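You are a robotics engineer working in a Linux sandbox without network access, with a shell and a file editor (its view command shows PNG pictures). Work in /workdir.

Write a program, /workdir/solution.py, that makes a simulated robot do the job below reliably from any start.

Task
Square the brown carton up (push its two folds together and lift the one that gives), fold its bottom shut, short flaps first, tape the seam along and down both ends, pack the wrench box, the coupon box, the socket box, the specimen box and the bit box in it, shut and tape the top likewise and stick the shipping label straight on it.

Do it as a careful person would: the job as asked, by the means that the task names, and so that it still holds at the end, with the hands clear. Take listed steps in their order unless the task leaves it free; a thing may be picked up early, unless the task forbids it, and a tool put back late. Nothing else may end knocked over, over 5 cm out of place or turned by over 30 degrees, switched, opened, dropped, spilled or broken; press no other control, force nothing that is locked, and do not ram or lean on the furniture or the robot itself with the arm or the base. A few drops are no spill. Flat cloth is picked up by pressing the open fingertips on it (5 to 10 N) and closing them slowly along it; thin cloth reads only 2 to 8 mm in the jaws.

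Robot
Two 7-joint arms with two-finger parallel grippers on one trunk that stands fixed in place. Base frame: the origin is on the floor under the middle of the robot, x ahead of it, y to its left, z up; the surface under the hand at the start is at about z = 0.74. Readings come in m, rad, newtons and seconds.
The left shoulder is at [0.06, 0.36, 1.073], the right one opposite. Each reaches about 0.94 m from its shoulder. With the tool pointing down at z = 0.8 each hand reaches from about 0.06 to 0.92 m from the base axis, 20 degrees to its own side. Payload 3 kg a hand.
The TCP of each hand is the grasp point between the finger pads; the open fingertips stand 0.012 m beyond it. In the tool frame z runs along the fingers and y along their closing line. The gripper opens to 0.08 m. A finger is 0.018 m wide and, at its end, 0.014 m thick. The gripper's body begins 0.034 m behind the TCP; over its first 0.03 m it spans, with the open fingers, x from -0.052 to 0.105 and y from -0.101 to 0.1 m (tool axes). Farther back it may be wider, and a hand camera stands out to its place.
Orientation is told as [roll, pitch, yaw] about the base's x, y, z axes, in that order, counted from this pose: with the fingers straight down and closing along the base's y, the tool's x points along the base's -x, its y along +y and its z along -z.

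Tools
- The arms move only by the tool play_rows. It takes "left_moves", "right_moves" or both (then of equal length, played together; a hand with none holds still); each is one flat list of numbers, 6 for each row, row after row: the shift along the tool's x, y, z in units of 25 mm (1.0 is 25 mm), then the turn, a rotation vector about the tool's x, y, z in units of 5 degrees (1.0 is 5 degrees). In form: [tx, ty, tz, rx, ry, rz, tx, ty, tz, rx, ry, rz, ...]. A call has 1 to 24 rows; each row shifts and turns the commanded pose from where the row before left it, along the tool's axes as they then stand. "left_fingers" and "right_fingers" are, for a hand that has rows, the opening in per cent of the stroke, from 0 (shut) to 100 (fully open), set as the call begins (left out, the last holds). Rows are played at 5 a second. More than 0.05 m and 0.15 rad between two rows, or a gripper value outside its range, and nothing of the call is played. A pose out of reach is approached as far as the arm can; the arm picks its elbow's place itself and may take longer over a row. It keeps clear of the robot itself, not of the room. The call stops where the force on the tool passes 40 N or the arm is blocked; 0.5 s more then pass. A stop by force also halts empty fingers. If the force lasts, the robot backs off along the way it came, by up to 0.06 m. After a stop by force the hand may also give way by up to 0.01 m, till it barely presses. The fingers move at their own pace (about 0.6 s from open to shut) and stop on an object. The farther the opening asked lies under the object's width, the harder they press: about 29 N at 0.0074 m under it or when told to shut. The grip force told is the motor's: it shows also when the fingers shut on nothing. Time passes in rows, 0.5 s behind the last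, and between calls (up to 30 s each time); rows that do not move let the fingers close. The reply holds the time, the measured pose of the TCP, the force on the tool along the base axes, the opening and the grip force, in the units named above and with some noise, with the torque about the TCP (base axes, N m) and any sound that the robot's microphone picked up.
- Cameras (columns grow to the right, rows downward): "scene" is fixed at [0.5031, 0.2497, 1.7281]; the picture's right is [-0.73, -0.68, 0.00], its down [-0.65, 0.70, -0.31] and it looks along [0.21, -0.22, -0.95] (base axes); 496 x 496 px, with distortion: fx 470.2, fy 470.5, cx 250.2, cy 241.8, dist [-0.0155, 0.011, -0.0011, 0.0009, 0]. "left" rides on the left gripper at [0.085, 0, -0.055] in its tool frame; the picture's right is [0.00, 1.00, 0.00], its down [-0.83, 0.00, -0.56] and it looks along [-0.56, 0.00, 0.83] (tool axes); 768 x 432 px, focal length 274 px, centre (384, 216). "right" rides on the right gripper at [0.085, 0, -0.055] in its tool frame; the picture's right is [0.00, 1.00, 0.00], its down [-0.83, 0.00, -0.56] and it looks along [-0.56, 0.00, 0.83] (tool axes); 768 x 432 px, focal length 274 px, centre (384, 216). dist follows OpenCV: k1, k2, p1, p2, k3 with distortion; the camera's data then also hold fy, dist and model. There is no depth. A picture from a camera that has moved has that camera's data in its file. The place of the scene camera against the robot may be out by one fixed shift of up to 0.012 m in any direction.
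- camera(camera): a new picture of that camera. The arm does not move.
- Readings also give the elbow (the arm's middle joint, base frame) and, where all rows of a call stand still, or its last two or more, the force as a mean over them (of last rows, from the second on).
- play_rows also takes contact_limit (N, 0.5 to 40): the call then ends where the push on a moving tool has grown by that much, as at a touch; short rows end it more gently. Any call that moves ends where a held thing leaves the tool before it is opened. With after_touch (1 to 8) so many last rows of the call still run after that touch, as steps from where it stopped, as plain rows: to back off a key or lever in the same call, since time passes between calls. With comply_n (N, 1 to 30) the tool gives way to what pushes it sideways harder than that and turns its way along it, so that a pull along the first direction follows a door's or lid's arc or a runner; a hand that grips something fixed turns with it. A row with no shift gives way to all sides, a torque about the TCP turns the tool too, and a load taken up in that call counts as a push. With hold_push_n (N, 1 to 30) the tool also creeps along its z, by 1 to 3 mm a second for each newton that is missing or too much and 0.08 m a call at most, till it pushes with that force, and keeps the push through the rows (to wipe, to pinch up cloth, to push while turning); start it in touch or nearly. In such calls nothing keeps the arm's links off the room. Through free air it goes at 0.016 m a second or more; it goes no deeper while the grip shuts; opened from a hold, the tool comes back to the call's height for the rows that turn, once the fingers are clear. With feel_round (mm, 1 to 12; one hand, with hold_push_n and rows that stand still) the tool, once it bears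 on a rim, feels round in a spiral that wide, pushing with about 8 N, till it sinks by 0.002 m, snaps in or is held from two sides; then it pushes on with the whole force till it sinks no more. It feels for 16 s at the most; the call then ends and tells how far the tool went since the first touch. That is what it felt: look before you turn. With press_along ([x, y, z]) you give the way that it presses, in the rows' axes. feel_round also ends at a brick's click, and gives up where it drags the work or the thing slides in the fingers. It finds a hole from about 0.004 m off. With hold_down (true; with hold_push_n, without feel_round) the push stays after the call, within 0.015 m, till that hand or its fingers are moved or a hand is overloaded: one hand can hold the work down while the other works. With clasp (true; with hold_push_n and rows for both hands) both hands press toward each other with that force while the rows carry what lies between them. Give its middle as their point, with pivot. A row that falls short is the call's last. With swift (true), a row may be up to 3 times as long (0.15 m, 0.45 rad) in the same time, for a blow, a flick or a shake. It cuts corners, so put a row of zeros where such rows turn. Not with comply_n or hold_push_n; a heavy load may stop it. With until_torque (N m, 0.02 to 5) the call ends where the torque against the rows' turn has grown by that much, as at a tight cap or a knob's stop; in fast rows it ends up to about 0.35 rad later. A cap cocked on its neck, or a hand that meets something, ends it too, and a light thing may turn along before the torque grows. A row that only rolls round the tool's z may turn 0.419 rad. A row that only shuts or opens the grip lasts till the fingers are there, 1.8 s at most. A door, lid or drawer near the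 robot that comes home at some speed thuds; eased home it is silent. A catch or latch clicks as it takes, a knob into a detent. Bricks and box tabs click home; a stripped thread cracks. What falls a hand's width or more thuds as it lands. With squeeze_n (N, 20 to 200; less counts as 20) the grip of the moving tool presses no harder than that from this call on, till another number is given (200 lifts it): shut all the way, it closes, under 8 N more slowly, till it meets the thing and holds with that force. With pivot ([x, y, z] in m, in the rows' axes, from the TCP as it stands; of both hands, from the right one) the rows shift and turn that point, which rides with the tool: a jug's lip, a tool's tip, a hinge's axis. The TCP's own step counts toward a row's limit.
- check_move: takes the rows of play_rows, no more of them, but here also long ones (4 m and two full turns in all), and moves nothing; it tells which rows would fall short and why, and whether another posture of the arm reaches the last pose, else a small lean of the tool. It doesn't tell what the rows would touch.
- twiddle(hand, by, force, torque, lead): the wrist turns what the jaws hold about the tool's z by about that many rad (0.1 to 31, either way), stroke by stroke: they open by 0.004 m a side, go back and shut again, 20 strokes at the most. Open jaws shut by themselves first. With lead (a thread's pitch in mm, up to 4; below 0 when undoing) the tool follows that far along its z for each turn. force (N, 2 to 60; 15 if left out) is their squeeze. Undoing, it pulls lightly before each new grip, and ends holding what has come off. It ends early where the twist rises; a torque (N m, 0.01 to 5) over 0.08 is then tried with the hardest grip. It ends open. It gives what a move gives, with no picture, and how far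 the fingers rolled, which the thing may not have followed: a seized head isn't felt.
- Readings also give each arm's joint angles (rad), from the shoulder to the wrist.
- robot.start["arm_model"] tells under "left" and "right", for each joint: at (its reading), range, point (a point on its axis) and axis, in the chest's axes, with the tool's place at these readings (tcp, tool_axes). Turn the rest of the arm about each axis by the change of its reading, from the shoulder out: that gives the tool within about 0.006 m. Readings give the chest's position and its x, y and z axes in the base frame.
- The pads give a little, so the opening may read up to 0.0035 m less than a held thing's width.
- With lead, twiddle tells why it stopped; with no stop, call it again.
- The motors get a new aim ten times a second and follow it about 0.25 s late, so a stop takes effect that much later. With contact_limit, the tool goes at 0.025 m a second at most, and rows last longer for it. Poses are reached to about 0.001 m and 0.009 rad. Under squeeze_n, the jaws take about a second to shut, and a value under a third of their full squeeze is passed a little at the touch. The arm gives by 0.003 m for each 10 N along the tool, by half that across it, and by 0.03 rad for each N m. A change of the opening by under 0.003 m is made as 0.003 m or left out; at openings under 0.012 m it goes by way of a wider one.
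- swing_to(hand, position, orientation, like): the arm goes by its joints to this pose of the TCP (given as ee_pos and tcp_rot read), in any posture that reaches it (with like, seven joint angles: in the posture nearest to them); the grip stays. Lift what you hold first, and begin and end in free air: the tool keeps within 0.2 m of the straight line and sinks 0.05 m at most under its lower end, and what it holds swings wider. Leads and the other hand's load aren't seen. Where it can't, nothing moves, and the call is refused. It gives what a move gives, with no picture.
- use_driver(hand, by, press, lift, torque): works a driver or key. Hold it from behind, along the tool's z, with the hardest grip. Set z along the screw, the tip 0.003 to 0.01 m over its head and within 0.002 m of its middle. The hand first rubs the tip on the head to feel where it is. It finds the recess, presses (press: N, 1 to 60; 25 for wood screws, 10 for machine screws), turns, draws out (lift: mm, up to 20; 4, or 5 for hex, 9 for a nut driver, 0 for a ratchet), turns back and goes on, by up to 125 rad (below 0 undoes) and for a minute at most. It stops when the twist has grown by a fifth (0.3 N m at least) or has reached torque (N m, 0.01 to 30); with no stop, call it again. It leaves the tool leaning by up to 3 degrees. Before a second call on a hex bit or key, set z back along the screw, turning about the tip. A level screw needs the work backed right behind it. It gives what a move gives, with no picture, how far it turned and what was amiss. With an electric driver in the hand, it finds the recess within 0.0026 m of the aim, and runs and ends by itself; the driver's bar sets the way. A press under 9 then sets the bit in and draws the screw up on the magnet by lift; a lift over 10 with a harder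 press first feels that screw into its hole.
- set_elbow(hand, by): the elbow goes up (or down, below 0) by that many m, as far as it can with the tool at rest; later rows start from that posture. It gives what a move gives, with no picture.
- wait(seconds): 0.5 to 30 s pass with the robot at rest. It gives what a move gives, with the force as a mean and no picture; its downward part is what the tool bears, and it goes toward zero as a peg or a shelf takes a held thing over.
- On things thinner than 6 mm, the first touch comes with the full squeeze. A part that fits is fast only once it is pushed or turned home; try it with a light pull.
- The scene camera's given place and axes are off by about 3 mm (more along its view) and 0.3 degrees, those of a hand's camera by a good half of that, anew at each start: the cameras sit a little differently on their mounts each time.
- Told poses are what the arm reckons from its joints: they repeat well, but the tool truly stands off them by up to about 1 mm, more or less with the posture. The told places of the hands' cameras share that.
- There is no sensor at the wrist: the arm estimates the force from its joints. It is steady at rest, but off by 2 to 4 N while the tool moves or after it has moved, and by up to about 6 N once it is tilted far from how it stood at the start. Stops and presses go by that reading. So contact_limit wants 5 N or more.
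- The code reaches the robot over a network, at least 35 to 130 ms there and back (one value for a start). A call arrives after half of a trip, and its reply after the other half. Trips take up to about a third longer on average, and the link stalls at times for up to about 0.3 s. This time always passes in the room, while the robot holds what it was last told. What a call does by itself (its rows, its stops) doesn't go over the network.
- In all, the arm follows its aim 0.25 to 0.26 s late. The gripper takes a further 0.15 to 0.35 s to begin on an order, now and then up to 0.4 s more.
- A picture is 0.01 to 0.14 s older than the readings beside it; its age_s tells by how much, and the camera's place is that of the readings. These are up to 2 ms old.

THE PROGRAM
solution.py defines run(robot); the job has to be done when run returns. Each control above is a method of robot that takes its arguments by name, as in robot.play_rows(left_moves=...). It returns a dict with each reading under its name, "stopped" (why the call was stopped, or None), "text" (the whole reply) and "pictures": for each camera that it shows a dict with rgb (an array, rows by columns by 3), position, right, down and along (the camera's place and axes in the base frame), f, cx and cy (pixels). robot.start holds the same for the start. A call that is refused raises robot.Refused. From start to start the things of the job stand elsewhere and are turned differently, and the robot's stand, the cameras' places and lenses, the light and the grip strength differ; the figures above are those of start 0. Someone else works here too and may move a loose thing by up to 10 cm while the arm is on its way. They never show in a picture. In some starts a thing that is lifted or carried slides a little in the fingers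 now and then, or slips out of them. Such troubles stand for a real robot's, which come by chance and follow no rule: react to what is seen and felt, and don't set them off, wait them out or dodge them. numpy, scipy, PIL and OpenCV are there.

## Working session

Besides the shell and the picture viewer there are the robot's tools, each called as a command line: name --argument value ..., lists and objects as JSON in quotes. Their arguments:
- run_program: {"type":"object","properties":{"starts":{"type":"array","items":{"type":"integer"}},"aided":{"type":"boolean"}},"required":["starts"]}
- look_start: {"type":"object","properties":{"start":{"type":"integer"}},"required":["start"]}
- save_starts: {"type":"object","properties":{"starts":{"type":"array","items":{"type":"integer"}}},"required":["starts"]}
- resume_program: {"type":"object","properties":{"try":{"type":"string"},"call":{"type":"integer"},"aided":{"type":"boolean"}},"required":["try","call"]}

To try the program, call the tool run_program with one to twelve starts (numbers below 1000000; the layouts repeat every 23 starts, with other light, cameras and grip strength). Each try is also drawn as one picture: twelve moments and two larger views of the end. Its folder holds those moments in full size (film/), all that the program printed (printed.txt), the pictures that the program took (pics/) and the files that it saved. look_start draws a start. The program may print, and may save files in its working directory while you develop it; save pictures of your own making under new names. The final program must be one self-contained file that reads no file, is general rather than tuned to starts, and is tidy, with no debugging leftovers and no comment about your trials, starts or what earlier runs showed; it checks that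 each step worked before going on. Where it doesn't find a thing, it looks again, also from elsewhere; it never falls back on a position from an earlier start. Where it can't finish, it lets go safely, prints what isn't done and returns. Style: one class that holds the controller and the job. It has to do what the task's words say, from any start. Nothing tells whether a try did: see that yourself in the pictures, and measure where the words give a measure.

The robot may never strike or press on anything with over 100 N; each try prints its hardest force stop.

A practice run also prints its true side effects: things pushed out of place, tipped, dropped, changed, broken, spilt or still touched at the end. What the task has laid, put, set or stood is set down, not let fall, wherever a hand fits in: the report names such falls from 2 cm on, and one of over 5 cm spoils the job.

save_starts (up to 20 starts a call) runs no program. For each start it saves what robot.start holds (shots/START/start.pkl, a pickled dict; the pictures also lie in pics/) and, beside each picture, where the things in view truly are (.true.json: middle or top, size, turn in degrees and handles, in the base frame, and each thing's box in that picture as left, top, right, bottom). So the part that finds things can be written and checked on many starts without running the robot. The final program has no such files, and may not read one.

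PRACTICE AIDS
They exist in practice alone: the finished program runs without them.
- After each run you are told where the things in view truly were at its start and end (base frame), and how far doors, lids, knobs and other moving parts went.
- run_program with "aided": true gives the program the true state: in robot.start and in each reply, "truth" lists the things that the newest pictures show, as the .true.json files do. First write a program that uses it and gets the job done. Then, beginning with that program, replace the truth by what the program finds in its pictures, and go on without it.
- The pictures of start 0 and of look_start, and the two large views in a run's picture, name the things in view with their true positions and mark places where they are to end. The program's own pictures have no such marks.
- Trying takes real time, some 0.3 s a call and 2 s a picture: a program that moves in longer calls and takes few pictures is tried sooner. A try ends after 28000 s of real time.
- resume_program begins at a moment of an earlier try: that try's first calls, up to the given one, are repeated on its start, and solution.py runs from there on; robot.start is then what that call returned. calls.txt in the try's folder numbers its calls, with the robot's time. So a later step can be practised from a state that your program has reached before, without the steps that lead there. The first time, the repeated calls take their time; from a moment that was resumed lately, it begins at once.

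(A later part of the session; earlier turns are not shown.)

```bash
cd /workdir; cat src/c_vision.py; sed -n 1,330p src/d_job.py
```

```text
    # Seeing

    def look(self, hand):
        """Take a picture; an open hand at rest is free, so its told place is set right."""
        if self.gap(hand) > OPEN - 0.002:
            self.told[hand] = shift(*difference(self.told[hand], self.pose(hand))[0]) @ self.told[hand]
        picture = self.robot.camera(camera=hand)["pictures"][hand]
        return make_view(picture, self.pose(hand), self.gap(hand))

    def search(self, what, hands, see, movers=None):
        """Look with these hands till see finds something in the views, also from elsewhere."""
        for step in (None, (0, 0, 0.05), (-0.06, 0, 0.02), (0.1, 0, 0)):
            if step:
                self.move({hand: [self.reachable(hand, shift(*step) @ self.told[hand])]
                           for hand in movers or hands}, settle=2)
            found = see([self.look(hand) for hand in hands])
            if found:
                return found
        raise RuntimeError(f"{what} is not to be seen")

    def see_carton(self, views, *shapes, span=0.04):
        """Place the carton by the first shape; tell whether it matches better than the others."""
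        for reach in ((span, 250 * span), (0.16, 45)):
            frame, (match,) = fit(shapes[0], views, self.carton, *reach)
            if match > 0.145:
                if any(fit(other, views, frame, 0.002, 0.5)[1][0] > match for other in shapes[1:]):
                    return False
                self.carton = frame
                return True
        return False

    def see_held_carton(self, views, face):
        """The holding hand's camera is too near to tell a shut carton, but helps to place it."""
        shut = carton_shape(face, 90, 90)
        if not self.see_carton(views[1:], shut, span=0.02):
            return False
        self.carton = fit(shut, views, self.carton, 0.01, 3)[0]
        return True

    def box_top(self, name):
        frame, (length, width, height) = self.boxes[name]
        return patch(frame, (-length / 2, length / 2), (-width / 2, width / 2), TABLE + height)

    def see_box(self, views, name):
        """Look for a box where it was, then everywhere, lying on any of its faces."""
        def match(size, guess, *reach):
            return fit(box_shape(size), views, guess, *reach, [(box_shape(size, 0.004), colour)])

        (length, width, height), colour, _ = BOXES[name]
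        others = [self.box_top(other) for other in self.boxes if other != name]
        views = [blanked(view, others) for view in views]
        searches = [(size, place(0.74, 0.26, 0), 0.22, 90) for size in
                    ((length, width, height), (length, height, width), (width, height, length))]
        if name in self.boxes:
            searches.insert(0, (*self.boxes[name][::-1], 0.01, 12))
        for size, *where in searches:
            frame, matches = match(size, *where)
            if matches[1] > 0.3 and matches @ (1, 0.1) > 0.22:
                self.boxes[name] = match(size, frame, 0.006, 6)[0], size
                return True
        return False

    def see_gun(self, views):
        middle = shift(0.15, -0.04)
        edges = handle_shape() + circle(ROLL_AT, HUB, ROLL_TOP) + circle(ROLL_AT, ROLL, ROLL_TOP)
        red = handle_shape(0.004) + circle(ROLL_AT, HUB - 0.008, ROLL_TOP)
        for y, *reach in ((-0.47, 0.16, 45), (-0.47, 0.22, 180), (-0.1, 0.22, 180)):
            frame, matches = fit(moved(middle, edges), views, place(0.74, y, 10), *reach,
                                 [(moved(middle, red), RED)])
            if np.all(matches > (0.2, 0.55)):
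                self.gun = frame @ middle
                return True
        return False

    def see_fallen_gun(self, views):
        """Place the gun however it rests; return the frame under its roll and that rest."""
        roll, fits = find_roll(views)[0], []
        for rest, yaw in itertools.product(range(len(GUN_RESTS)), range(0, 360, 60)):
            guess = roll @ turn(Z, yaw)
            edges, paints = fallen_gun_shape(rest, apply(np.linalg.inv(guess), views[-1]["eye"]))
            fits.append((*fit(edges, views, guess, 0.04, 30, paints), rest))
        frame, matches, rest = max(fits, key=lambda found: found[1] @ (3, 1, 1))
        if matches[1] < 0.25:
            return None
        self.gun = frame @ GUN_RESTS[rest]
        return frame, rest

    def see_label(self, views):
        feeder = level((-0.02, 0.06), (-0.044, 0.044), LABEL_HEIGHT)
        frame, matches = fit(label_shape(LABEL_HEIGHT), views, place(0.88, -0.33, 0), 0.16, 45,
                             [(label_shape(LABEL_HEIGHT, 0.002), WHITE), (feeder, DARK)])
        if np.all(matches > (0.22, 0.4, 0.2)):
            self.label = frame
            return True
        return False

    def flank(self, height):
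        """Hold the open hands to both sides of the carton, their cameras looking at it."""
        self.go_both(place(*self.carton[:2, 3], 0), [shift(0, 0.16, height) @ CAMERA_OUTSIDE],
                     fingers=OPEN, settle=2)

    def find_carton(self, *shapes):
        """Place the carton by the first shape, and return the views that showed it."""
        return self.search("the carton", HANDS, lambda views: self.see_carton(views, *shapes) and views)

    def survey(self):
        self.go_both(np.eye(4), [OVERLOOK], fingers=OPEN, settle=2)
        self.carton = place(0.71, -0.01, 0)
        missing = {"the flat carton": lambda views: self.see_carton(views, flat_shape(), span=0.14),
                   "the tape gun": lambda views: self.see_gun(views[1:]),
                   "the label": lambda views: self.see_label(views[1:])}
        for name in BOXES:
            missing[f"the {name} box"] = lambda views, name=name: self.see_box(views[:1], name)

        def see_all(views):
            for what in [what for what, see in missing.items() if see(views)]:
                del missing[what]
            return not missing

        try:
            self.search("something", HANDS, see_all)
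        except RuntimeError as trouble:
            raise RuntimeError(f"{', '.join(missing)}: {trouble}") from trouble

    def clutter(self, *without):
        """Points on the tops of the things that stand round the carton."""
        parts = [self.box_top(name) for name in self.boxes if name not in without]
        roll = patch(np.eye(4), (-ROLL, ROLL), (-ROLL, ROLL), ROLL_TOP + 0.003)
        roll = roll[np.hypot(roll[:, 0], roll[:, 1]) < ROLL + 0.002]
        parts += [apply(self.gun @ shift(*ROLL_AT), roll),
                  patch(self.gun, HANDLE_ENDS, (HANDLE_Y - 0.012, HANDLE_Y + 0.012), 0.788),
                  patch(self.gun, (-0.06, ROLLER), (-ROLLER, 0.025), ROLL_TOP + 0.003),
                  patch(self.label, (-0.026, 0.092), (-0.06, 0.06), LABEL_HEIGHT)]
        return np.vstack(parts)

    def work_carton(self, action, height, before, *after):
        """Act till the carton, seen from this height, has the first of the shapes after."""
        def see(views):
            self.carton = goal
            if self.see_carton(views, *after):
                return "done"
            self.carton = start
            return self.see_carton(views, before) and "not done"

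        for _ in range(3):
            start = self.carton
            if not self.attempt(action):
                for hand in HANDS:
                    self.withdraw(hand)
            goal = self.carton
            self.flank(height)
            if self.search("the carton", HANDS, see) == "done":
                return
        raise RuntimeError(f"{action.__name__} leaves the carton as it was")

    # Squaring the carton up

    def at_fold(self, hand, y, z):
        """The pose in which the inner edge of the fingertips is at (y, z) of the flat carton."""
        pose = self.leaning(7) @ shift(FINGER_HALF, 0, -TIP)
        return shift(0, y, z) @ (pose if hand == LEFT else mirror(pose))

    def squaring_place(self):
        """Where the flat carton leaves the hands room at both folds."""
        things = self.clutter()
        sheet = [((-HALF_TUBE, RIGHT_FOLD, 0), (HALF_TUBE, LEFT_FOLD, 1))]
        hands = (self.at_fold(LEFT, LEFT_FOLD + 0.014, 0.742),
                 self.at_fold(RIGHT, RIGHT_FOLD - 0.014, 0.748))
        room_now = min(room(self.carton, sheet, things), 0.01)

        def cost(frame):
            x, y = frame[:2, 3]
            at_folds = min(self.hand_room(frame @ hand, 0.04, things) for hand in hands)
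            on_the_way = min(room(between(self.carton, frame, part), sheet, things)
                             for part in (0.3, 0.6, 1))
            return (np.hypot(x - 0.68, y + 0.02) + 0.001 * abs(yaw_of(frame))
                    + 10 * max(0.015 - at_folds, 0) + 5 * max(room_now - on_the_way, 0))

        best = min((place(x, y, yaw_of(self.carton) * part) for part in (0, 0.5, 1)
                    for x in np.arange(0.62, 0.73, 0.02) for y in np.arange(-0.06, 0.05, 0.02)),
                   key=cost)
        return best if cost(best) < cost(self.carton) - 0.025 else None

    def drag_flat(self, goal):
        things = self.clutter()
        options = [shift(x, y, 0.7615) @ CAMERA_BEHIND for x in (0, -0.035) for y in (-0.2, -0.18)]
        grips = {LEFT: shift(0, 0.05, 0.7595) @ CAMERA_BEHIND,
                 RIGHT: max(options, key=lambda grip: min(
                     self.hand_room(self.carton @ grip, 0.04, things), 0.015))}

        def follow(frames, **options):
            self.move({hand: [frame @ grips[hand] for frame in frames] for hand in HANDS}, **options)

        follow([shift(-0.03, 0, 0.16) @ self.carton], fingers=OPEN, settle=2)
        self.find_carton(flat_shape())
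        follow([shift(z=0.02) @ self.carton], fingers=0.04)
        follow([self.carton], step=0.008, settle=1)
        follow([between(self.carton, goal, part / 4) for part in (1, 2, 3, 4)], step=0.01, settle=2)
        self.spread(0.01, 0.03)
        self.spread(0.07, 0.15)
        self.carton = goal

    def raise_walls(self):
        """Push the folds together, lift the right one and bend the walls past square."""
        def folds(pairs, **options):
            self.move({hand: [self.carton @ self.at_fold(hand, *pair[i]) for pair in pairs]
                       for i, hand in enumerate(HANDS)}, **options)

        def corner(angle, crease, rise):
            sin, cos = sin_cos(angle)
            return crease - 2 * HALF_W * cos, 0.7425 + 2 * HALF_W * sin + rise

        def left_crease(angle):
            """The rising left wall meets the hand's body, which shoves the carton aside."""
            sin, cos = sin_cos(angle)
            return LEFT_FOLD + min(-BOARD * sin, -0.0337 - (BOARD - 0.0612 * cos) / sin)

        left, right = LEFT_FOLD, RIGHT_FOLD
        folds([((left + 0.012, 0.83), (right - 0.014, 0.83))], fingers=OPEN, settle=2)
        self.find_carton(flat_shape())
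        folds([((left + 0.012, 0.79), (right - 0.014, 0.79))], fingers=0.04)
        folds([((left + 0.012, 0.75), (right - 0.014, 0.754))], step=0.015, settle=1)
        folds([((left + 0.012, 0.7437), (right - 0.014, 0.748))], step=0.002, settle=1)
        folds([((left - 0.005, 0.7437), (right + 0.006, 0.748))], step=0.005, settle=2)
        folds([((left - 0.006, 0.7437), (right + 0.008, 0.758)),
               ((left - 0.007, 0.7437), (right + 0.013, 0.773))], step=0.003, settle=2)
        folds([((left, 0.7437), corner(angle, left_crease(angle) - 2 * HALF_L + 0.005,
                                      np.interp(angle, (65, 88), (0, -0.003))))
               for angle in sweep(9, 95, 3)], settle=1)
        self.go(LEFT, self.carton @ self.at_fold(LEFT, left + 0.014, 0.755), step=0.005)
        self.go(LEFT, self.carton @ self.at_fold(LEFT, left + 0.11, 0.9))
        self.carton = self.carton @ shift(0, left_crease(95) + 0.005 - left)

        def bend(angles, rises):
            poses = [self.at_fold(RIGHT, *corner(angle, -HALF_L, np.interp(angle, *rises)))
                     for angle in angles]
            self.go(RIGHT, *(self.carton @ pose for pose in poses))

        bend(sweep(95, 135, 2), ((95, 135), (-0.003, 0.001)))
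        self.wait(7)
        bend(sweep(135, 90, 3), ((90, 110, 135), (0.012, 0.005, 0.003)))
        self.go_by(RIGHT, 0, 0, 0.03, step=0.008)
        self.spread(0.05, 0.08)

    def open_tube(self):
        goal = self.squaring_place()
        if goal is not None:
            self.drag_flat(goal)
        self.raise_walls()

    def square_up(self):
        self.work_carton(self.open_tube, 1.05, flat_shape(), *map(lying_shape, (0, -12, 12)))

    # Turning the carton over between both hands

    def turn_over(self, half, grip, lift, angles, tilts, goal):
        """Clasp the walls at grip, turn the carton about y and set it down with the grip at goal."""
        def clasp(frame, out, part):
            angle = angles[0] + (angles[1] - angles[0]) * part
            tilt = np.interp(part, *tilts)
            edge = np.copysign(FINGER_HALF, tilt)
            pose = (turn(Y, angle) @ shift(0, half + out, edge) @ self.leaning(90 - tilt)
                    @ shift(edge, 0, -TIP))
            return frame @ pose, frame @ mirror(pose)

        def follow(steps, **options):
            self.move(dict(zip(HANDS, zip(*(clasp(*step) for step in steps)))), **options)

        def at_height(frame, z):
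            return shift(z=z - frame[2, 3]) @ frame

        squeeze = -0.004
        follow([(at_height(grip, 0.99), 0.06, 0)], fingers=0.05)
        follow([(grip, 0.025, 0), (grip, 0.006, 0)])
        follow([(grip, squeeze, 0)], step=0.003, settle=2)
        follow([(at_height(grip, lift), squeeze, 0)], step=0.02, settle=1)
        parts = np.linspace(0, 1, int(abs(angles[1] - angles[0]) / 6.6) + 1)[1:]
        follow([(at_height(between(grip, goal, part), lift), squeeze, part) for part in parts],
               swing=8.4, settle=2)
        follow([(shift(z=0.01) @ goal, squeeze, 1)], step=0.02, settle=1)
        follow([(shift(z=-0.002) @ goal, squeeze, 1)], step=0.004, settle=2)
        follow([(goal, 0.006, 1)], step=0.005)
        follow([(shift(z=0.02) @ goal, 0.026, 1), (at_height(goal, 1.0), 0.05, 1)])

    def stand_up(self):
        """Stand the carton on its top flaps, its length across the table."""
        goal = place(0.665, -0.06, 0)
        self.turn_over(OUTER_L, self.carton @ shift(0.005, 0, 0.838), 0.915, (-35, 55),
                       ((0, 1), (47, 47)), goal @ shift(0.025, 0, 0.86))
        self.carton = goal @ turn(Z, 90)

    def flip(self):
        tilts = ((0, 0.22, 0.39, 0.56, 0.72, 0.89, 1), (-40, -30, -20, -10, 10, 35, 47))
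        self.go_both(self.carton, [shift(-0.03, 0.26, 1.03) @ CAMERA_BEHIND])
        self.turn_over(OUTER_W, self.carton @ shift(z=0.836), 0.91, (180, 0), tilts,
                       WORKPLACE @ shift(z=0.8195))
        self.carton = WORKPLACE

    def turn_upright(self):
        taped = taped_shape(BOTTOM_FACE)
        self.work_carton(self.flip, 1.05, taped, carton_shape(TOP_FACE, 0, 0), taped)

    # The bottom

    def fold_bottom_short_flaps(self):
        hand = turn(X, -30) @ CAMERA_BEHIND
        tips = [(0, -OPEN / 2 - offset, TIP) for offset in (0, FINGER_THICK)]
        hinge = np.array([0, HALF_L, BOTTOM_FACE - 2 * BOARD])

        def pose(angle, press, radius=None):
            radius = radius or np.interp(angle, (0, 60, 90, 130), (0.055, 0.045, 0.04, 0.034))
            return self.on_flap(hinge, Y, angle, radius, hand, tips, press)

        frame = self.carton @ turn(Z, -90)
        self.spread(0.06, 0)
        self.go_both(frame, [pose(0, -0.06, 0.14), pose(0, -0.03, 0.1), pose(0, -0.01)], fingers=OPEN)
        self.go_both(frame, [pose(angle, 0.002) for angle in sweep(0, 160)])
        self.wait(10)
        self.go_both(frame, [pose(angle, -0.001) for angle in sweep(160, 70)])
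        self.spread(0.07, 0.12)

    def carry_round(self):
        """Carry the carton round by a long flap till its length points away from the robot."""
        pinch = shift(0, -HALF_W - BOARD / 2, 0.97) @ CAMERA_BEHIND
        start = self.carton
        self.move({LEFT: [shift(0.65, 0.27, 1.08) @ CAMERA_OUTSIDE],
                   RIGHT: [shift(z=0.08) @ start @ pinch]}, fingers=0.04)
        self.go(RIGHT, start @ pinch)
        self.set_fingers(RIGHT, 0)
        self.go_by(RIGHT, 0, 0, 0.02, step=0.01)
        self.go(RIGHT, *(shift(z=0.02) @ between(start, WORKPLACE, part) @ pinch
                         for part in np.linspace(0, 1, 14)))
        self.go(RIGHT, WORKPLACE @ pinch, step=0.007, settle=2)

    def turn_lengthwise(self):
        for _ in range(4):
            self.attempt(self.carry_round)
            self.carton = place(*self.told[RIGHT][:2, 3], yaw_of(self.told[RIGHT]) % 360 - 180)
            self.carton = self.carton @ shift(0, HALF_W + BOARD / 2)
            self.set_fingers(RIGHT, 0.04)
            self.go_by(RIGHT, 0, 0, 0.08)
            self.go_by(RIGHT, 0, -0.08, 0.04)
            self.flank(1.1)
            self.find_carton(carton_shape(BOTTOM_FACE, 92, 0))
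            if near(self.carton, WORKPLACE, 0.015, 7):
                return
        raise RuntimeError("could not turn the carton lengthwise")

    def fold_bottom_long_flaps(self):
        def pose(angle, press, radius=0.06):
            return self.on_long_flap(BOTTOM_FACE, angle, radius, 40, press)

        self.go_both(self.carton, [pose(0, -0.05, 0.13), pose(0, -0.01)], fingers=OPEN)
        self.go_both(self.carton, [pose(angle, 0.001 + angle * 2e-5) for angle in sweep(0, 90)])
        self.wait(10)
        self.go_both(self.carton, [pose(angle, -0.002) for angle in sweep(90, 40)])
        self.spread(0.1, 0.08)

    def hold_shut(self, face):
        """Press both long flaps down with the left hand astride the seam."""
        astride = self.carton @ shift(-0.065, 0, face + 0.009) @ turn(Y, -16) @ CAMERA_BEHIND
        self.go_by(RIGHT, 0, -0.14, 0)
        self.go(LEFT, shift(z=0.09) @ astride, fingers=0.05)
        self.go(LEFT, astride, step=0.012, settle=2)

    def shut_bottom(self):
        """Fold the bottom flaps and leave the left hand holding the long ones down."""
        def shapes(shorts, longs):
            return [carton_shape(BOTTOM_FACE, *angles) for angles in itertools.product(shorts, longs)]

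        standing, short_in = shapes((0, 92), [0])
        self.work_carton(self.stand_up, 1.1, lying_shape(0), standing)
        self.work_carton(self.fold_bottom_short_flaps, 1.1, standing,
                         *shapes((92, (92, 0), (0, 92)), [0]))
        self.turn_lengthwise()
        self.work_carton(self.fold_bottom_long_flaps, 1.08, short_in,
                         *shapes([92], (52, (52, 0), (0, 52))))
        self.hold_shut(BOTTOM_FACE)

    # Taping

    def find_gun(self):
        """Place the gun from close by, following it if it lies elsewhere now."""
        for _ in range(3):
            expected = self.gun
            self.go(RIGHT, *(self.reachable(RIGHT, shift(x, 0, z) @ self.gun @ GUN_GRIP)
                             for x, z in ((0, 0.2), (-0.03, 0.11))), fingers=OPEN, settle=2)
            self.search("the tape gun", [RIGHT], self.see_gun)
            if near(self.gun, expected, 0.04, 15):
                return

    def has_gun(self):
        return self.gap(RIGHT) > HANDLE_WIDTH / 2 and self.reading["right_grasp_force"] > 8

    def grip_handle(self, grip):
        self.go(RIGHT, shift(z=0.05) @ grip, fingers=0.06)
        self.go(RIGHT, grip, step=0.02, settle=1, contact_limit=10)
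        self.set_fingers(RIGHT, 0)
        if not self.holds(RIGHT, HANDLE_WIDTH):
            self.set_fingers(RIGHT, 0.06)
            raise RuntimeError("the fingers missed the gun's handle")

    def take_gun(self):
        """Pick the gun up; return how its handle looked in the fingers before the lift."""
        grip = self.gun @ GUN_GRIP
        self.grip_handle(grip)
        marks = handle_marks(self.look(RIGHT))
        self.go(RIGHT, *(shift(z=z) @ grip for z in (0.005, 0.015, 0.03, 0.05, 0.075, 0.1)), GUN_LEVEL)
        return marks

    def fetch_gun(self, face):
        """Bring the gun over the carton's far end, checking that it sits as taken."""
        self.gun_home = self.gun
        self.find_gun()
        self.gun_home = self.gun
        marks = self.take_gun()
        self.go(RIGHT, self.gun_pose(0.64, -0.3, face + 0.06, 0),
                self.carton @ self.gun_pose(GUN_END - 0.03, -0.14, face + 0.05, -3),
                self.carton @ self.gun_pose(GUN_END + 0.014, 0, face + 0.03, FAR_LEAN), settle=2)
        if np.any(np.abs(handle_marks(self.look(RIGHT)) - marks) > (6, 14)):
            raise RuntimeError("the gun has slid in the fingers")

    def leave_seam(self):
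        """Bring the right hand, if it is on its side for taping, off the carton and level."""
        hand = self.told[RIGHT]
        if hand[2, 2] > -0.6:
            if hand[1, 3] > -0.26:
                away = 0.02 * np.sign(hand[0, 3] - self.carton[0, 3])
                self.go(RIGHT, *(self.reachable(RIGHT, shift(away, y, z) @ hand)
                                 for y, z in ((0, 0.02), (-0.2, 0.08))),
                        self.gun_pose(0.62, -0.3, 0.95, -10))
            self.go(RIGHT, GUN_LEVEL)

    def lay_gun_down(self):
        grip = self.gun_home @ GUN_GRIP
        self.leave_seam()
        self.go(RIGHT, *(shift(z=z) @ grip for z in (0.1, 0.07, 0.045, 0.025, 0.012)))
        self.touch(RIGHT, shift(z=-0.001) @ grip)
        self.set_fingers(RIGHT, 0.06)
        self.go(RIGHT, shift(z=0.06) @ grip)
        self.gun = self.gun_home
        self.find_gun()
        self.go(RIGHT, self.reachable(RIGHT, shift(z=0.2) @ grip))
        if near(self.gun, self.gun_home, 0.04, 20):
            self.gun_home = None

    def poking(self, points, yaws=range(-60, 151, 30), gap=0, enough=0.05):
        """Poses of the right hand with its tips at the points, turned and leant to have room."""
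        things = np.vstack([patch(self.label, (-0.05, 0.092), (-0.06, 0.06), LABEL_HEIGHT),
                            patch(self.told[LEFT], (-0.08, 0.12), (-0.15, 0.15), -0.07),
                            *(patch(self.carton, (-OUTER_L, OUTER_L), (-OUTER_W, OUTER_W), z)
                              for z in (0.86, BOTTOM_FACE))])
        options = []
        for ahead, inward, yaw in itertools.product((0, 15, 30, 45), (0, 15, 30), yaws):
            hand = turn(X, inward) @ turn(Y, -ahead) @ turn(Z, yaw) @ CAMERA_BEHIND @ shift(z=-TIP)
            poses = [shift(*point) @ hand for point in points]
            if all(self.within_reach(RIGHT, pose) for pose in poses):
                free = min(enough, *(self.hand_room(pose, gap, things) for pose in poses))
                options.append((free - 0.0003 * np.hypot(ahead, inward) - 0.00002 * abs(yaw), poses))
        if not options:
            raise RuntimeError("the tape gun is out of reach")
        return max(options, key=lambda option: option[0])[1]

    def turn_toward(self, pose, above, height=1.12, **options):
```

```bash
cd /workdir; sed -n 330,887p src/d_job.py | cut -c1-200 | head -c 29500
```

```text
    def turn_toward(self, pose, above, height=1.12, **options):
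        """Bring the right hand that far above the pose, turning it the way that its wrist can."""
        start, end = ((yaw_of(hand) - 50) % 360 - 130 for hand in (self.told[RIGHT], pose))
        self.go(RIGHT, *(shift(0.6, -0.44, height) @ turn(Z, yaw) @ CAMERA_BEHIND
                         for yaw in np.linspace(start, end, 3)), **options)
        self.go(RIGHT, self.reachable(RIGHT, shift(z=above) @ pose), settle=2, **options)

    def way_round_carton(self, frame):
        corners = [self.carton @ shift(x, y) for x, y in ((0.13, -0.145), (0, -0.22))]
        return [spot for spot in corners if spot[1, 3] < frame[1, 3]]

    def right_gun(self, frame, rest):
        """Lead a gun that stands on edge into the clear, and lean it over onto its plate."""
        def holding(spot, lean=0):
            foot = place(*spot[:2, 3], 25) @ shift(top @ ahead[:3, 0], 0.028 * side, TABLE + 0.003)
            return (foot @ turn(X, -side * lean) @ shift(0, -0.028 * side, top[2] - TABLE)
                    @ CAMERA_BEHIND)

        top = apply(GUN_RESTS[rest], ROLL_RIM if rest == UPRIGHT else PLATE_RIM)
        ahead = turn(Z, 0 if -65 < yaw_of(frame) < 115 else 180)
        side = -np.sign(GUN_RESTS[rest][:3, 2] @ ahead[:3, 1])
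        grip = self.poking([apply(frame, top) - TIP * Z], [yaw_of(frame @ ahead)], OPEN, 0.01)[0]
        self.turn_toward(grip, 0.15, fingers=OPEN)
        self.go(RIGHT, grip, step=0.02, settle=1, contact_limit=10)
        self.set_fingers(RIGHT, 0)
        if self.gap(RIGHT) < 0.001:
            raise RuntimeError("the fingers missed the tape gun")
        goal = IN_THE_CLEAR @ shift(0, -0.075 * side)
        way = [grip, *map(holding, self.way_round_carton(frame)), holding(goal)]
        self.go(RIGHT, *(shift(z=0.05) @ pose for pose in way), holding(goal, 20), holding(goal, 45),
                step=0.015, settle=2)
        self.set_fingers(RIGHT, OPEN)

    def drag_gun(self, frame):
        """Press on the roll and draw the gun round the carton into the clear."""
        spots = [frame, *self.way_round_carton(frame), IN_THE_CLEAR]
        poses = self.poking([apply(spot, (0, 0, ROLL_TOP)) for spot in spots])
        self.turn_toward(poses[0], 0.22, fingers=0.02)
        self.go(RIGHT, shift(z=0.025) @ poses[0], contact_limit=10)
        if not self.touch(RIGHT, shift(z=-0.01) @ poses[0]):
            raise RuntimeError("the fingers missed the tape gun")
        sunk = shift(z=self.told[RIGHT][2, 3] - poses[0][2, 3] - 0.004)
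        self.go(RIGHT, *(sunk @ pose for pose in poses), step=0.012, settle=2)

    def handle_grip(self, x, yaw):
        """The hand pointing down at the handle, turned by that much against the gun."""
        spot = apply(self.gun, (x, HANDLE_Y, GUN_HEIGHT))
        return shift(*spot) @ turn(Z, yaw_of(self.gun) + yaw) @ CAMERA_BEHIND

    def turn_gun(self, rest):
        """Lift the gun and lay it down again with its handle toward the robot."""
        grip = self.handle_grip(-0.202 if rest == PLATE_UP else -0.18,
                                0 if -100 < yaw_of(self.gun) < 130 else 180)
        goal = IN_THE_CLEAR @ GUN_RESTS[rest] @ np.linalg.inv(self.gun) @ grip
        self.turn_toward(grip, 0.2, fingers=0.06)
        self.grip_handle(grip)
        self.go_by(RIGHT, 0, 0, 0.15, step=0.02)
        self.turn_toward(goal, 0.05, height=0.92, step=0.02)
        self.touch(RIGHT, shift(z=-0.001) @ goal)
        self.set_fingers(RIGHT, 0.06)

    def swing_gun(self):
        """Hang the gun loosely by its handle's end, turn it round and lay it on its plate."""
        def laying(angle):
            sin, cos = sin_cos(angle)
            spot = shift(ROLLER - length * sin, HANDLE_Y, TABLE + length * cos + 0.03 * sin)
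            return IN_THE_CLEAR @ GUN_RESTS[PLATE_DOWN] @ spot @ turn(Y, -20) @ aim(-Z, X)

        length = ROLLER - HANDLE_ENDS[0] - 0.014
        grip = self.handle_grip(ROLLER - length, 0)
        self.turn_toward(grip, 0.2, fingers=0.06)
        self.grip_handle(grip)
        self.set_fingers(RIGHT, self.gap(RIGHT) - 0.002)
        self.go(RIGHT, shift(0.15, 0, 0.34) @ grip, step=0.015, settle=5)
        self.turn_toward(laying(5), 0.04, step=0.02)
        self.go(RIGHT, *map(laying, sweep(5, 90, 4)), step=0.012, settle=2)
        self.set_fingers(RIGHT, 0.06)

    def find_fallen_gun(self):
        for lookout in LOOKOUTS:
            self.turn_toward(lookout, 0, fingers=OPEN)
            self.attempt(self.unwind, RIGHT, ELBOW_UP)
            view = self.look(RIGHT)
            roll, match = find_roll([view])
            if match > 0.2:
                above = shift(z=1.02) @ place(roll[0, 3], min(roll[1, 3] - 0.1, -0.3), 50)
                self.go(RIGHT, self.reachable(RIGHT, above @ CAMERA_BEHIND), settle=2)
                found = self.see_fallen_gun([view, self.look(RIGHT)])
                if found:
                    return found
        raise RuntimeError("the tape gun is not to be seen")

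    def recover_gun(self):
        """Look for a fallen gun and take the next step toward holding it again."""
        self.leave_seam()
        frame, rest = self.find_fallen_gun()
        handy = (self.gun_home, IN_THE_CLEAR @ GUN_RESTS[PLATE_DOWN])
        if any(near(self.gun, spot, 0.08, 30) for spot in handy):
            self.find_gun()
            self.take_gun()
        elif rest not in (PLATE_DOWN, PLATE_UP):
            self.right_gun(frame, rest)
        elif not near(frame, IN_THE_CLEAR, 0.07, 180):
            self.drag_gun(frame)
        elif rest == PLATE_UP and abs(yaw_of(frame)) < 30:
            self.swing_gun()
        else:
            self.turn_gun(rest)

    def put_gun_back(self):
        """Lay the gun where it was taken, getting it back first if it has fallen."""
        for _ in range(10):
            if not self.has_gun():
                self.withdraw(RIGHT)
                self.attempt(self.recover_gun)
            if self.has_gun():
                self.attempt(self.lay_gun_down)
            if self.gun_home is None:
                return
        self.withdraw(RIGHT)
        raise RuntimeError("could not put the tape gun back")

    @staticmethod
    def gun_pose(x, y, z, lean, longer=0.0):
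        """The hand that holds the gun upright with its roller at this point."""
        gun = shift(x, y, z) @ turn(Y, lean) @ aim(-Y, -Z)
        return gun @ shift(-longer, 0, -GUN_HEIGHT) @ GUN_GRIP

    def is_taped(self, face):
        """Tell whether tape, more orange than the card, lies along the seam and down both ends."""
        def shows_tape(view, frame, side):
            tape, card = (sample(view, view["colours"], patch(frame, (-0.006, 0.006), ys, 0))
                          for ys in (np.sort([0.002 * side, 0.012 * side]),
                                     np.sort([0.04 * side, 0.06 * side])))
            tints = [np.median(colours @ (0, 1, -1)) for colours in (tape, card) if len(colours)]
            return len(tints) < 2 or tints[0] - tints[1] > 0.13

        self.flank(face + 0.14)
        views = self.find_carton(taped_shape(face))
        spots = [(view, shift(x, 0, face), side)
                 for view, side in zip(views, (1, -1)) for x in np.linspace(-0.09, 0.09, 5)]
        self.move({
            LEFT: [self.carton @ shift(-0.13, 0.1, face + 0.1) @ turn(Z, 45) @ CAMERA_OUTSIDE],
            RIGHT: [self.carton @ shift(0.12, -0.11, face + 0.07) @ turn(Z, -135) @ CAMERA_OUTSIDE],
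        }, settle=2)
        for hand, yaw in ((LEFT, 180), (RIGHT, 0)):
            view, end = self.look(hand), turn(Z, yaw) @ shift(OUTER_L, 0, face) @ turn(Y, 90)
            spots += [(view, end @ shift(down), -1) for down in (0.025, 0.035)]
        self.flank(face + 0.14)
        return all(shows_tape(view, self.carton @ spot, side) for view, spot, side in spots)

    def roll(self, face, points, step=0.006):
        """Lead the roller through points (x, z, lean) of the seam; return how far the arm gives."""
        self.go(RIGHT, *(self.carton @ self.gun_pose(x, 0, face + z, lean, self.gun_longer)
                         for x, z, lean in points), step=step, swing=3, settle=2)
        return difference(self.told[RIGHT], self.pose(RIGHT))[0]

    def feel(self, face, point, inward):
        """Press the roller in at a point till the arm gives; return the depth and the give."""
        def press(depth):
            return self.roll(face, [point + depth * inward[[0, 2, 1]]], 0.004) @ inward

        free = press(-0.005)
        for depth in (0.002, 0.005, 0.008, 0.011):
            give = free - press(depth)
            if give > 0.0017:
                break
        return depth, give

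    def start_strip(self, face):
        """Roll tape up the far end and onto the seam.

        The gun twists in the fingers if the roller catches on an edge, so it goes round the
        edges with clearance, and how far the roller stands out is felt on the top. On a wall
        the grip yields as well, so the hand closes in all the way to keep the roller pressed,
        the farther the weaker the grip is.
        """
        self.fetch_gun(face)
        self.gun_longer = 0.0
        wall = GUN_END - np.interp(self.reading["right_grasp_force"], (24, 32), (0.016, 0.009))
        self.roll(face, [(GUN_END + 0.014, -0.062, FAR_LEAN)], 0.025)
        self.roll(face, [(wall, -0.062, FAR_LEAN)])
        self.roll(face, [(wall - 0.006, z, FAR_LEAN) for z in (0, ROLLER + 0.002)], 0.004)
        depth, give = self.feel(face, (OUTER_L - 0.008, ROLLER, FAR_LEAN), -Z)
        if give < 0.001:
            raise RuntimeError("the gun's roller does not meet the carton")
        self.gun_longer = give - depth
        self.roll(face, [(OUTER_L - 0.012, ON_TOP, FAR_LEAN), (OUTER_L - 0.06, ON_TOP, 0)])
        if self.gap(RIGHT) > HANDLE_WIDTH + 0.005:
            raise RuntimeError("the gun has twisted in the fingers")

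    def finish_strip(self, face):
        """With the left hand beside the seam, roll on and down the near end, and tear off."""
        hold = self.carton @ self.on_long_flap(face, 90, 0.025, 45, 0.006)
        self.go_by(LEFT, 0, 0, 0.03)
        self.go(LEFT, self.carton @ shift(-0.06, 0.14, face + 0.08) @ turn(Z, 45) @ CAMERA_OUTSIDE)
        self.go(LEFT, shift(0, 0.03, 0.03) @ hold, shift(z=0.01) @ hold, fingers=OPEN)
        self.go(LEFT, hold, step=0.005, settle=1)
        self.roll(face, [(0, ON_TOP, -5), (-0.055, ON_TOP, -20), (-HALF_L, ON_TOP, -35)])
        self.roll(face, [(0.003 - GUN_END, ROLLER - 0.004, -45), (-0.003 - GUN_END, 0.002, -55),
                         (-0.005 - GUN_END, -0.008, -65)], 0.004)
        depth, _ = self.feel(face, (-GUN_END, -0.012, -65), X)
        wall = depth - GUN_END
        self.roll(face, [(wall + 0.001, -0.03, -65), (wall + 0.002, -0.065, -65)])
        tearing = [(-GUN_END - 0.012 * k, 0.002 * k - 0.065, 5 * k - 65) for k in range(1, 10)]
        self.roll(face, tearing, 0.012)

    def press_again(self, hold):
        """Renew the left hand's press on the flaps, which a stop lets off."""
        self.go_by(LEFT, 0, 0, 0.012, settle=3)
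        self.told[LEFT] = self.pose(LEFT)
        self.go(LEFT, hold, step=0.005, settle=2)

    def tape_seam(self, face):
        """Tape the seam that the left hand holds shut; lay another strip if one falls short."""
        for _ in range(12):
            self.go(RIGHT, self.carton @ shift(0.04, -0.2, face + 0.1) @ mirror(CAMERA_OUTSIDE),
                    fingers=OPEN, settle=2)
            self.search("the carton held shut", HANDS,
                        lambda views: self.see_held_carton(views, face), movers=[RIGHT])
            hold = self.told[LEFT]
            if self.gun_home is not None or not self.attempt(self.start_strip, face):
                self.put_gun_back()
                self.press_again(hold)
                continue
            self.attempt(self.finish_strip, face)
            self.go_by(LEFT, 0, 0, 0.02)
            self.go_by(LEFT, 0, 0.1, 0.08)
            self.attempt(self.put_gun_back)
            if self.is_taped(face):
                return
            self.hold_shut(face)
        raise RuntimeError("the tape does not cover the seam and both ends")

    # Packing

    def splay_long_flaps(self):
        def pose(angle, radius, tilt, press):
            return self.on_long_flap(TOP_FACE, angle, radius, tilt, press, inside=True)

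        self.go_both(self.carton, [pose(0, 0.11, 15, -0.01)], fingers=0.05, settle=1)
        self.go_both(self.carton, [pose(0, 0.07, 15, -0.01), pose(0, 0.055, 15, -0.004)], step=0.015)
        self.go_both(self.carton, [pose(-angle, 0.055 + angle / 14000, 15 + angle / 9, 0.002)
                                   for angle in sweep(0, 140, 7.5)])
        self.wait(10)
        self.go_both(self.carton, [pose(-angle, 0.045, 25, -0.002) for angle in sweep(140, 70, 10)])
        self.spread(0.03, 0.1)

    def obstacles(self, *without):
        """Points on what stands round the boxes."""
        return np.vstack([
            self.clutter(*without),
            patch(self.carton, (-HALF_L, HALF_L), (HALF_W, HALF_W + FLAP), TOP_FACE),
            *(patch(self.carton, (x, x), (-HALF_W, HALF_W), z)
              for x in (-OUTER_L, OUTER_L) for z in np.arange(0.76, 0.92, 0.01))])

    def plan_grasp(self, name, *ignored):
        """The grasp of a box that leaves the hand the most room, here and in the carton."""
        frame, (length, width, height) = self.boxes[name]
        things = self.obstacles(name, *ignored)
        things = things[np.hypot(*(things[:, :2] - frame[:2, 3]).T) < 0.2]
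        grasps = []
        for quarter, lean, slack, offset in itertools.product(
                range(4), range(-30, 31, 5), (0.018, 0.01), (0, -0.015, 0.015)):
            across, along = (length, width) if quarter % 2 else (width, length)
            pose = (frame @ turn(Z, 90 * quarter) @ shift(offset, 0, TABLE + height - 0.012)
                    @ turn(Y, lean) @ aim(-Z, X) @ shift(z=-TIP))
            camera_side = (yaw_of(frame) + 90 * quarter + 90) % 360 - 90
            if (across < 0.064 and 0 <= camera_side <= 235
                    and 0.012 < abs(BOXES[name][2][0]) - offset < 0.051
                    and apply(pose, (0.11, 0, -0.046))[2] > TABLE + 0.012
                    and self.within_reach(LEFT, shift(z=0.05) @ pose)
                    and self.within_reach(LEFT, pose)):
                free = self.hand_room(pose, across + slack, things)
                merit = min(free, 0.008) + 0.3 * slack - 0.0001 * abs(lean) - 0.2 * abs(offset)
                dip = (along / 2 + abs(offset)) * sin_cos(abs(lean))[0]
                grasps.append({"merit": merit, "free": free, "pose": pose, "width": across,
                               "opening": across + slack, "offset": offset, "dip": dip})
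        if not grasps:
            raise RuntimeError(f"the {name} box is out of reach")
        return max(grasps, key=lambda grasp: grasp["merit"])

    def find_box(self, name):
        """Place the named box and the others that are in view."""
        def see(views):
            for other in self.boxes:
                top = self.box_top(other)
                if other != name and len(sample(views[0], views[0]["free"], top)) > 0.9 * len(top):
                    self.see_box(views, other)
            return self.see_box(views, name)

        self.search(f"the {name} box", [LEFT], see)

    def hover(self, name):
        pose = self.plan_grasp(name)["pose"]
        self.go(LEFT, *(self.reachable(LEFT, shift(z=z) @ pose) for z in (0.13, 0.1)),
                fingers=OPEN, settle=2)
        self.find_box(name)

    def grip_box(self, name, grasp):
        self.go(LEFT, self.reachable(LEFT, shift(z=0.07) @ grasp["pose"]),
                shift(z=0.035) @ grasp["pose"], fingers=grasp["opening"], settle=2)
        self.go(LEFT, grasp["pose"], step=0.01, settle=1, contact_limit=10)
        self.set_fingers(LEFT, 0)
        if not self.holds(LEFT, grasp["width"]):
            raise RuntimeError(f"the fingers missed the {name} box")
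        self.go_by(LEFT, 0, 0, 0.05, step=0.015)

    def set_box_down(self, grasp, pose):
        self.go(LEFT, shift(z=0.05) @ pose, shift(z=0.012) @ pose)
        self.go(LEFT, pose, step=0.004, settle=1)
        self.set_fingers(LEFT, grasp["opening"])
        self.go(LEFT, shift(z=0.05) @ pose, self.reachable(LEFT, shift(z=0.12) @ pose))

    def make_room(self, name):
        """Move the neighbour that is most in the way of a box to a free spot."""
        def gain(other):
            if other == name:
                return self.plan_grasp(name)["free"] + 0.002
            return min(self.plan_grasp(name, other)["free"], self.plan_grasp(other)["free"])

        neighbour = max(self.boxes, key=gain)
        if neighbour == name:
            return
        self.hover(neighbour)
        grasp, things = self.plan_grasp(neighbour), self.obstacles(neighbour)
        frame, size = self.boxes[neighbour]
        block = [(np.negative(size) / 2, (size[0] / 2, size[1] / 2, 1))]
        steps = [shift(x - frame[0, 3], y - frame[1, 3])
                 for x in np.arange(0.63, 0.82, 0.02) for y in np.arange(0.22, 0.37, 0.02)]
        step = max(steps, key=lambda step: min(room(step @ frame, block, things),
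                                               self.hand_room(step @ grasp["pose"], OPEN, things)))
        self.grip_box(neighbour, grasp)
        self.set_box_down(grasp, step @ grasp["pose"])
        self.boxes[neighbour] = step @ frame, size
        self.hover(name)

    def lower_into_carton(self, name, grasp):
        """Bring the box as far down as the hand fits in."""
        x, side, floor = BOXES[name][2]
        under = self.boxes[name][1][2] + grasp["dip"]
        y = side * (HALF_W - grasp["width"] / 2 - 0.028)
        spot = self.carton @ shift(x, y) @ aim(-Z, -np.sign(x) * X) @ shift(grasp["offset"])
        carry, release = max(0.9, 0.868 + under), max(0.807, floor + under + 0.003)
        self.go(LEFT, self.reachable(LEFT, shift(z=0.08) @ self.told[LEFT]), shift(z=carry) @ BESIDE,
                shift(0, 0.21, carry) @ spot, shift(z=carry) @ spot, settle=1)
        self.go(LEFT, shift(z=release + 0.02) @ spot, step=0.025)
        self.go(LEFT, shift(z=release) @ spot, step=0.005, settle=1)
        if not self.holds(LEFT, grasp["width"]):
            raise RuntimeError(f"the {name} box is not in the fingers")

    def leave_carton(self):
        """Take the left hand up out of the carton and over to the boxes."""
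        self.go_by(LEFT, 0, 0, max(0.92 - self.told[LEFT][2, 3], 0))
        self.go_by(LEFT, 0, max(0.16 - self.told[LEFT][1, 3], 0), 0)
        self.go(LEFT, shift(z=0.92) @ BESIDE)

    def pack_box(self, name):
        self.hover(name)
        if self.plan_grasp(name)["free"] < 0.003:
            self.make_room(name)
        grasp = self.plan_grasp(name)
        self.grip_box(name, grasp)
        if self.attempt(self.lower_into_carton, name, grasp):
            self.set_fingers(LEFT, grasp["width"] + 0.008)
            del self.boxes[name]
        elif self.holds(LEFT, grasp["width"]):
            self.leave_carton()
            self.set_box_down(grasp, grasp["pose"])

    def lies_in_carton(self, name):
        """Look down into the carton for the colour of a box."""
        self.go(LEFT, shift(z=1.0) @ BESIDE, self.carton @ shift(0, -0.02, 1.0) @ self.leaning(-15),
                fingers=OPEN, settle=2)
        view = self.look(LEFT)
        inside = patch(self.carton, (-0.1, 0.1), (-0.07, 0.07), 0.78)
        self.go(LEFT, shift(z=1.0) @ BESIDE)
        return np.count_nonzero(sample(view, likeness(view, BOXES[name][1]), inside) > 90) > 10

    def pack(self):
        self.work_carton(self.splay_long_flaps, 1.03,
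                         carton_shape(TOP_FACE, 0, 0),
                         *(carton_shape(TOP_FACE, 0, long) for long in (-86, (-86, 0), (0, -86))))
        self.go_by(RIGHT, -0.05, -0.16, 0)
        self.go_by(LEFT, 0, 0.12, -0.04)
        for name in BOXES:
            for _ in range(5):
                if not self.attempt(self.pack_box, name):
                    self.withdraw(LEFT)
                self.leave_carton()
                if name not in self.boxes:
                    break
                self.go(LEFT, OVERLOOK, fingers=OPEN, settle=2)
                if not self.attempt(self.find_box, name) and self.lies_in_carton(name):
                    del self.boxes[name]
                    break
            else:
                raise RuntimeError(f"could not pack the {name} box")
        self.go_by(LEFT, 0, 0, 0.1)

    # The top

    def shut_top(self):
        """Fold the short flaps, then the long ones, and leave the left hand holding both down."""
        def short(end, angle, radius, press=0.0):
            tips = [(0, end * (OPEN / 2 + offset), TIP) for offset in (0, FINGER_THICK)]
            hinge = np.array([end * HALF_L, 0.035, TOP_FACE - 2 * BOARD])
            pose = self.on_flap(hinge, end * X, angle, radius, CAMERA_OUTSIDE, tips, press)
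            return self.carton @ pose

        def right_long(angle, radius, tilt, press=0.0):
            pose = self.on_long_flap(TOP_FACE, angle, radius, tilt, press)
            return self.carton @ shift(0.07) @ mirror(pose)

        def left_long(angle, radius, tilt, press=0.0):
            hand = turn(X, -tilt) @ turn(Y, -18) @ CAMERA_BEHIND
            tips = [(x, 0.03, TIP) for x in (-FINGER_HALF, FINGER_HALF)]
            hinge = np.array([-0.07, HALF_W, TOP_FACE - BOARD])
            return self.carton @ self.on_flap(hinge, Y, angle, radius, hand, tips, press)

        self.flank(1.03)
        self.find_carton(carton_shape(TOP_FACE, 0, -86))
        steady = self.carton @ mirror(shift(0, 0.083, TOP_FACE - 0.0085) @ self.leaning(25)
                                      @ shift(-FINGER_HALF, 0, -TIP))
        self.go(RIGHT, shift(z=0.06) @ steady, shift(z=0.015) @ steady, fingers=0.016)
        self.go(RIGHT, steady, step=0.004, settle=1)
        self.go(LEFT, short(-1, 0, 0.11, -0.01), short(-1, 0, 0.05, -0.01), fingers=OPEN)
        self.go(LEFT, *(short(-1, angle, np.interp(angle, (0, 90, 122), (0.05, 0.038, 0.046)))
                        for angle in sweep(0, 123)))
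        self.wait(10)
        self.go(LEFT, *(short(-1, angle, 0.04) for angle in sweep(120, 60, 10)),
                short(-1, 0, 0.11), short(1, 0, 0.11, -0.01), short(1, 0, 0.06, -0.01))
        self.go(LEFT, *(short(1, angle, 0.06 - 0.002 * angle / 90, 0.002 * angle / 90)
                        for angle in sweep(0, 90, 5)), step=0.01, settle=1)

        self.go_by(RIGHT, 0, -0.03, 0.04)
        self.go_by(RIGHT, 0, -0.09, 0)
        self.go(RIGHT, right_long(-75, 0.11, 38), fingers=0.025)
        self.go(RIGHT, right_long(-94, 0.095, 38), right_long(-97, 0.066, 38), step=0.015)
        self.go(RIGHT, *(right_long(angle, np.interp(angle, (-90, 0, 90), (0.063, 0.055, 0.048)),
                                    np.interp(angle, (-80, -55, 30), (38, 48, 40)),
                                    0.004 * max(angle, 0) / 90)
                         for angle in sweep(-97, 90, 7.5)), settle=1)

        self.go_by(LEFT, 0, 0, 0.04, step=0.015)
        self.go_by(LEFT, 0, 0.16, 0.04)
        self.go(LEFT, left_long(-90, 0.115, 45, -0.05), fingers=0.06)
        self.go(LEFT, left_long(-103, 0.11, 45), left_long(-103, 0.06, 45), step=0.015)
        self.go(LEFT, *(left_long(angle, np.interp(angle, (-100, 0, 90), (0.06, 0.052, 0.045)),
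                                  np.interp(angle, (-60, 70), (45, 0)), 0.004 * max(angle, 0) / 90)
                        for angle in sweep(-103, 90, 7.5)), left_long(90, 0.045, 0, 0.007), settle=1)
        self.go_by(RIGHT, 0, -0.01, 0.03)
        self.go_by(RIGHT, 0, -0.12, 0.08)

    # The label

    def take_label(self):
        """Pinch the label's free end and peel it off the feeder.

        The lower finger swings the end up about the feeder's edge. The hand draws back as it
        closes, so that the finger follows that arc and does not shove the label in.
        """
        def pinch(depth):
            hinge = self.label @ shift(LABEL_FREE - LABEL_HALF[0], 0, LABEL_HEIGHT)
            return hinge @ LABEL_PINCH @ shift(z=depth)

        self.go(RIGHT, self.reachable(RIGHT, shift(-0.05, 0.03, 0.1) @ pinch(-0.015)),
                fingers=OPEN, settle=2)
        self.search("the label", [RIGHT], self.see_label)
        self.go(RIGHT, pinch(-0.05), fingers=0.068)
        self.go(RIGHT, pinch(-0.004), step=0.01, settle=1, contact_limit=10)
        for angle in (54, 45, 36, 27, 19, 11, 0):
            sin, cos = sin_cos(angle)
            self.go(RIGHT, pinch(LABEL_DEPTH + 0.003 * sin - LABEL_FREE * cos), step=0.002, settle=1,
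                    fingers=2 * LABEL_FREE * sin)
        self.wait(1)
        self.go_by(RIGHT, 0.008, 0, 0.06, step=0.01)
        self.go_by(RIGHT, -0.04, 0, 0.08, settle=2)
        if self.see_label([self.look(RIGHT)]):
            raise RuntimeError("the label is still on the feeder")

    def lay_label(self, spot):
        """Touch the label's far end down, press the rest after it and lever the finger off its glue."""
        def laying(angle):
            sin, cos = sin_cos(angle)
            reach = 2 * LABEL_HALF[0] - LABEL_DEPTH - np.interp(angle, (9, 50), (0.005, 0))
            return spot @ shift(LABEL_HALF[0] - reach * cos, 0, reach * sin) @ LABEL_PINCH

        first = laying(LABEL_PITCH + 5)
        self.go(RIGHT, shift(z=0.05) @ first, fingers=0, settle=3)
        self.go(RIGHT, shift(z=0.004) @ first, step=0.012)
        self.go(RIGHT, *map(laying, sweep(LABEL_PITCH + 5, 20, 10)), step=0.005, settle=1)
        self.touch(RIGHT, laying(3))
        self.go_by(RIGHT, 0, 0, -0.003, step=0.002, settle=10)
        self.go_by(RIGHT, 0.004, 0, 0.004, fingers=0.014, settle=4)
        self.go(RIGHT, spot @ shift(-0.07, 0, 0.025) @ LABEL_PINCH, step=0.003)
        self.go_by(RIGHT, 0, 0, 0.05, settle=2)

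    def see_laid_label(self, views):
        frame, matches = fit(label_shape(TOP_FACE - 0.002), views, self.carton, 0.06, 30,
                             [(label_shape(TOP_FACE - 0.002, 0.002), WHITE)])
        if np.all(matches > (0.2, 0.3)):
            self.label = frame
            return True
        return False

    def stick_label(self):
        self.go_by(LEFT, 0, 0.15, 0)
        for _ in range(3):
            if self.attempt(self.take_label):
                break
            self.withdraw(RIGHT)
        else:
            raise RuntimeError("could not take the label")
        for _ in range(5):
            self.attempt(self.lay_label, self.carton @ shift(0, 0.037, TOP_FACE - 0.0015))
            if self.attempt(self.search, "the label on the carton", [RIGHT], self.see_laid_label):
                break
        else:
            raise RuntimeError("the label does not stay on the carton")
        for x in (0.035, 0, -0.035):
            dab = self.label @ shift(x, 0, TOP_FACE + TIP) @ turn(Y, -10) @ CAMERA_BEHIND
            self.go(RIGHT, shift(z=0.02) @ dab, fingers=0.02)
            self.go(RIGHT, shift(z=-0.004) @ dab, step=0.005, settle=3)
            self.go(RIGHT, shift(z=0.02) @ dab)
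        self.go_by(RIGHT, 0, -0.1, 0.12)
        self.flank(1.0)
        self.find_carton(taped_shape(TOP_FACE))
        self.search("the label on the carton", HANDS, self.see_laid_label)
        if not near(self.label, self.carton, 0.06, 5):
            raise RuntimeError("the label is askew")

    # The job

    def do_job(self):
        steps = [("find the things", self.survey),
                 ("square the carton up", self.square_up),
                 ("shut the bottom", self.shut_bottom),
                 ("tape the bottom", self.tape_seam, BOTTOM_FACE),
                 ("turn the carton upright", self.turn_upright),
                 ("pack the boxes", self.pack),
                 ("shut the top", self.shut_top),
                 ("tape the top", self.tape_seam, TOP_FACE),
                 ("stick the label on", self.stick_label)]
        while steps and self.attempt(*steps[0][1:]):
            del steps[0]
        if self.has_gun():
            self.attempt(self.put_gun_back)
        for hand in HANDS:
            self.attempt(self.withdraw, hand)
        undone = [what for what, *_ in steps]
        if self.gun_home is not None:
            undone.append("put the tape gun back")
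        print("Not done: " + ", ".join(undone) if undone else "The job is done.")


def run(robot):
    Packer(robot).do_job()
```

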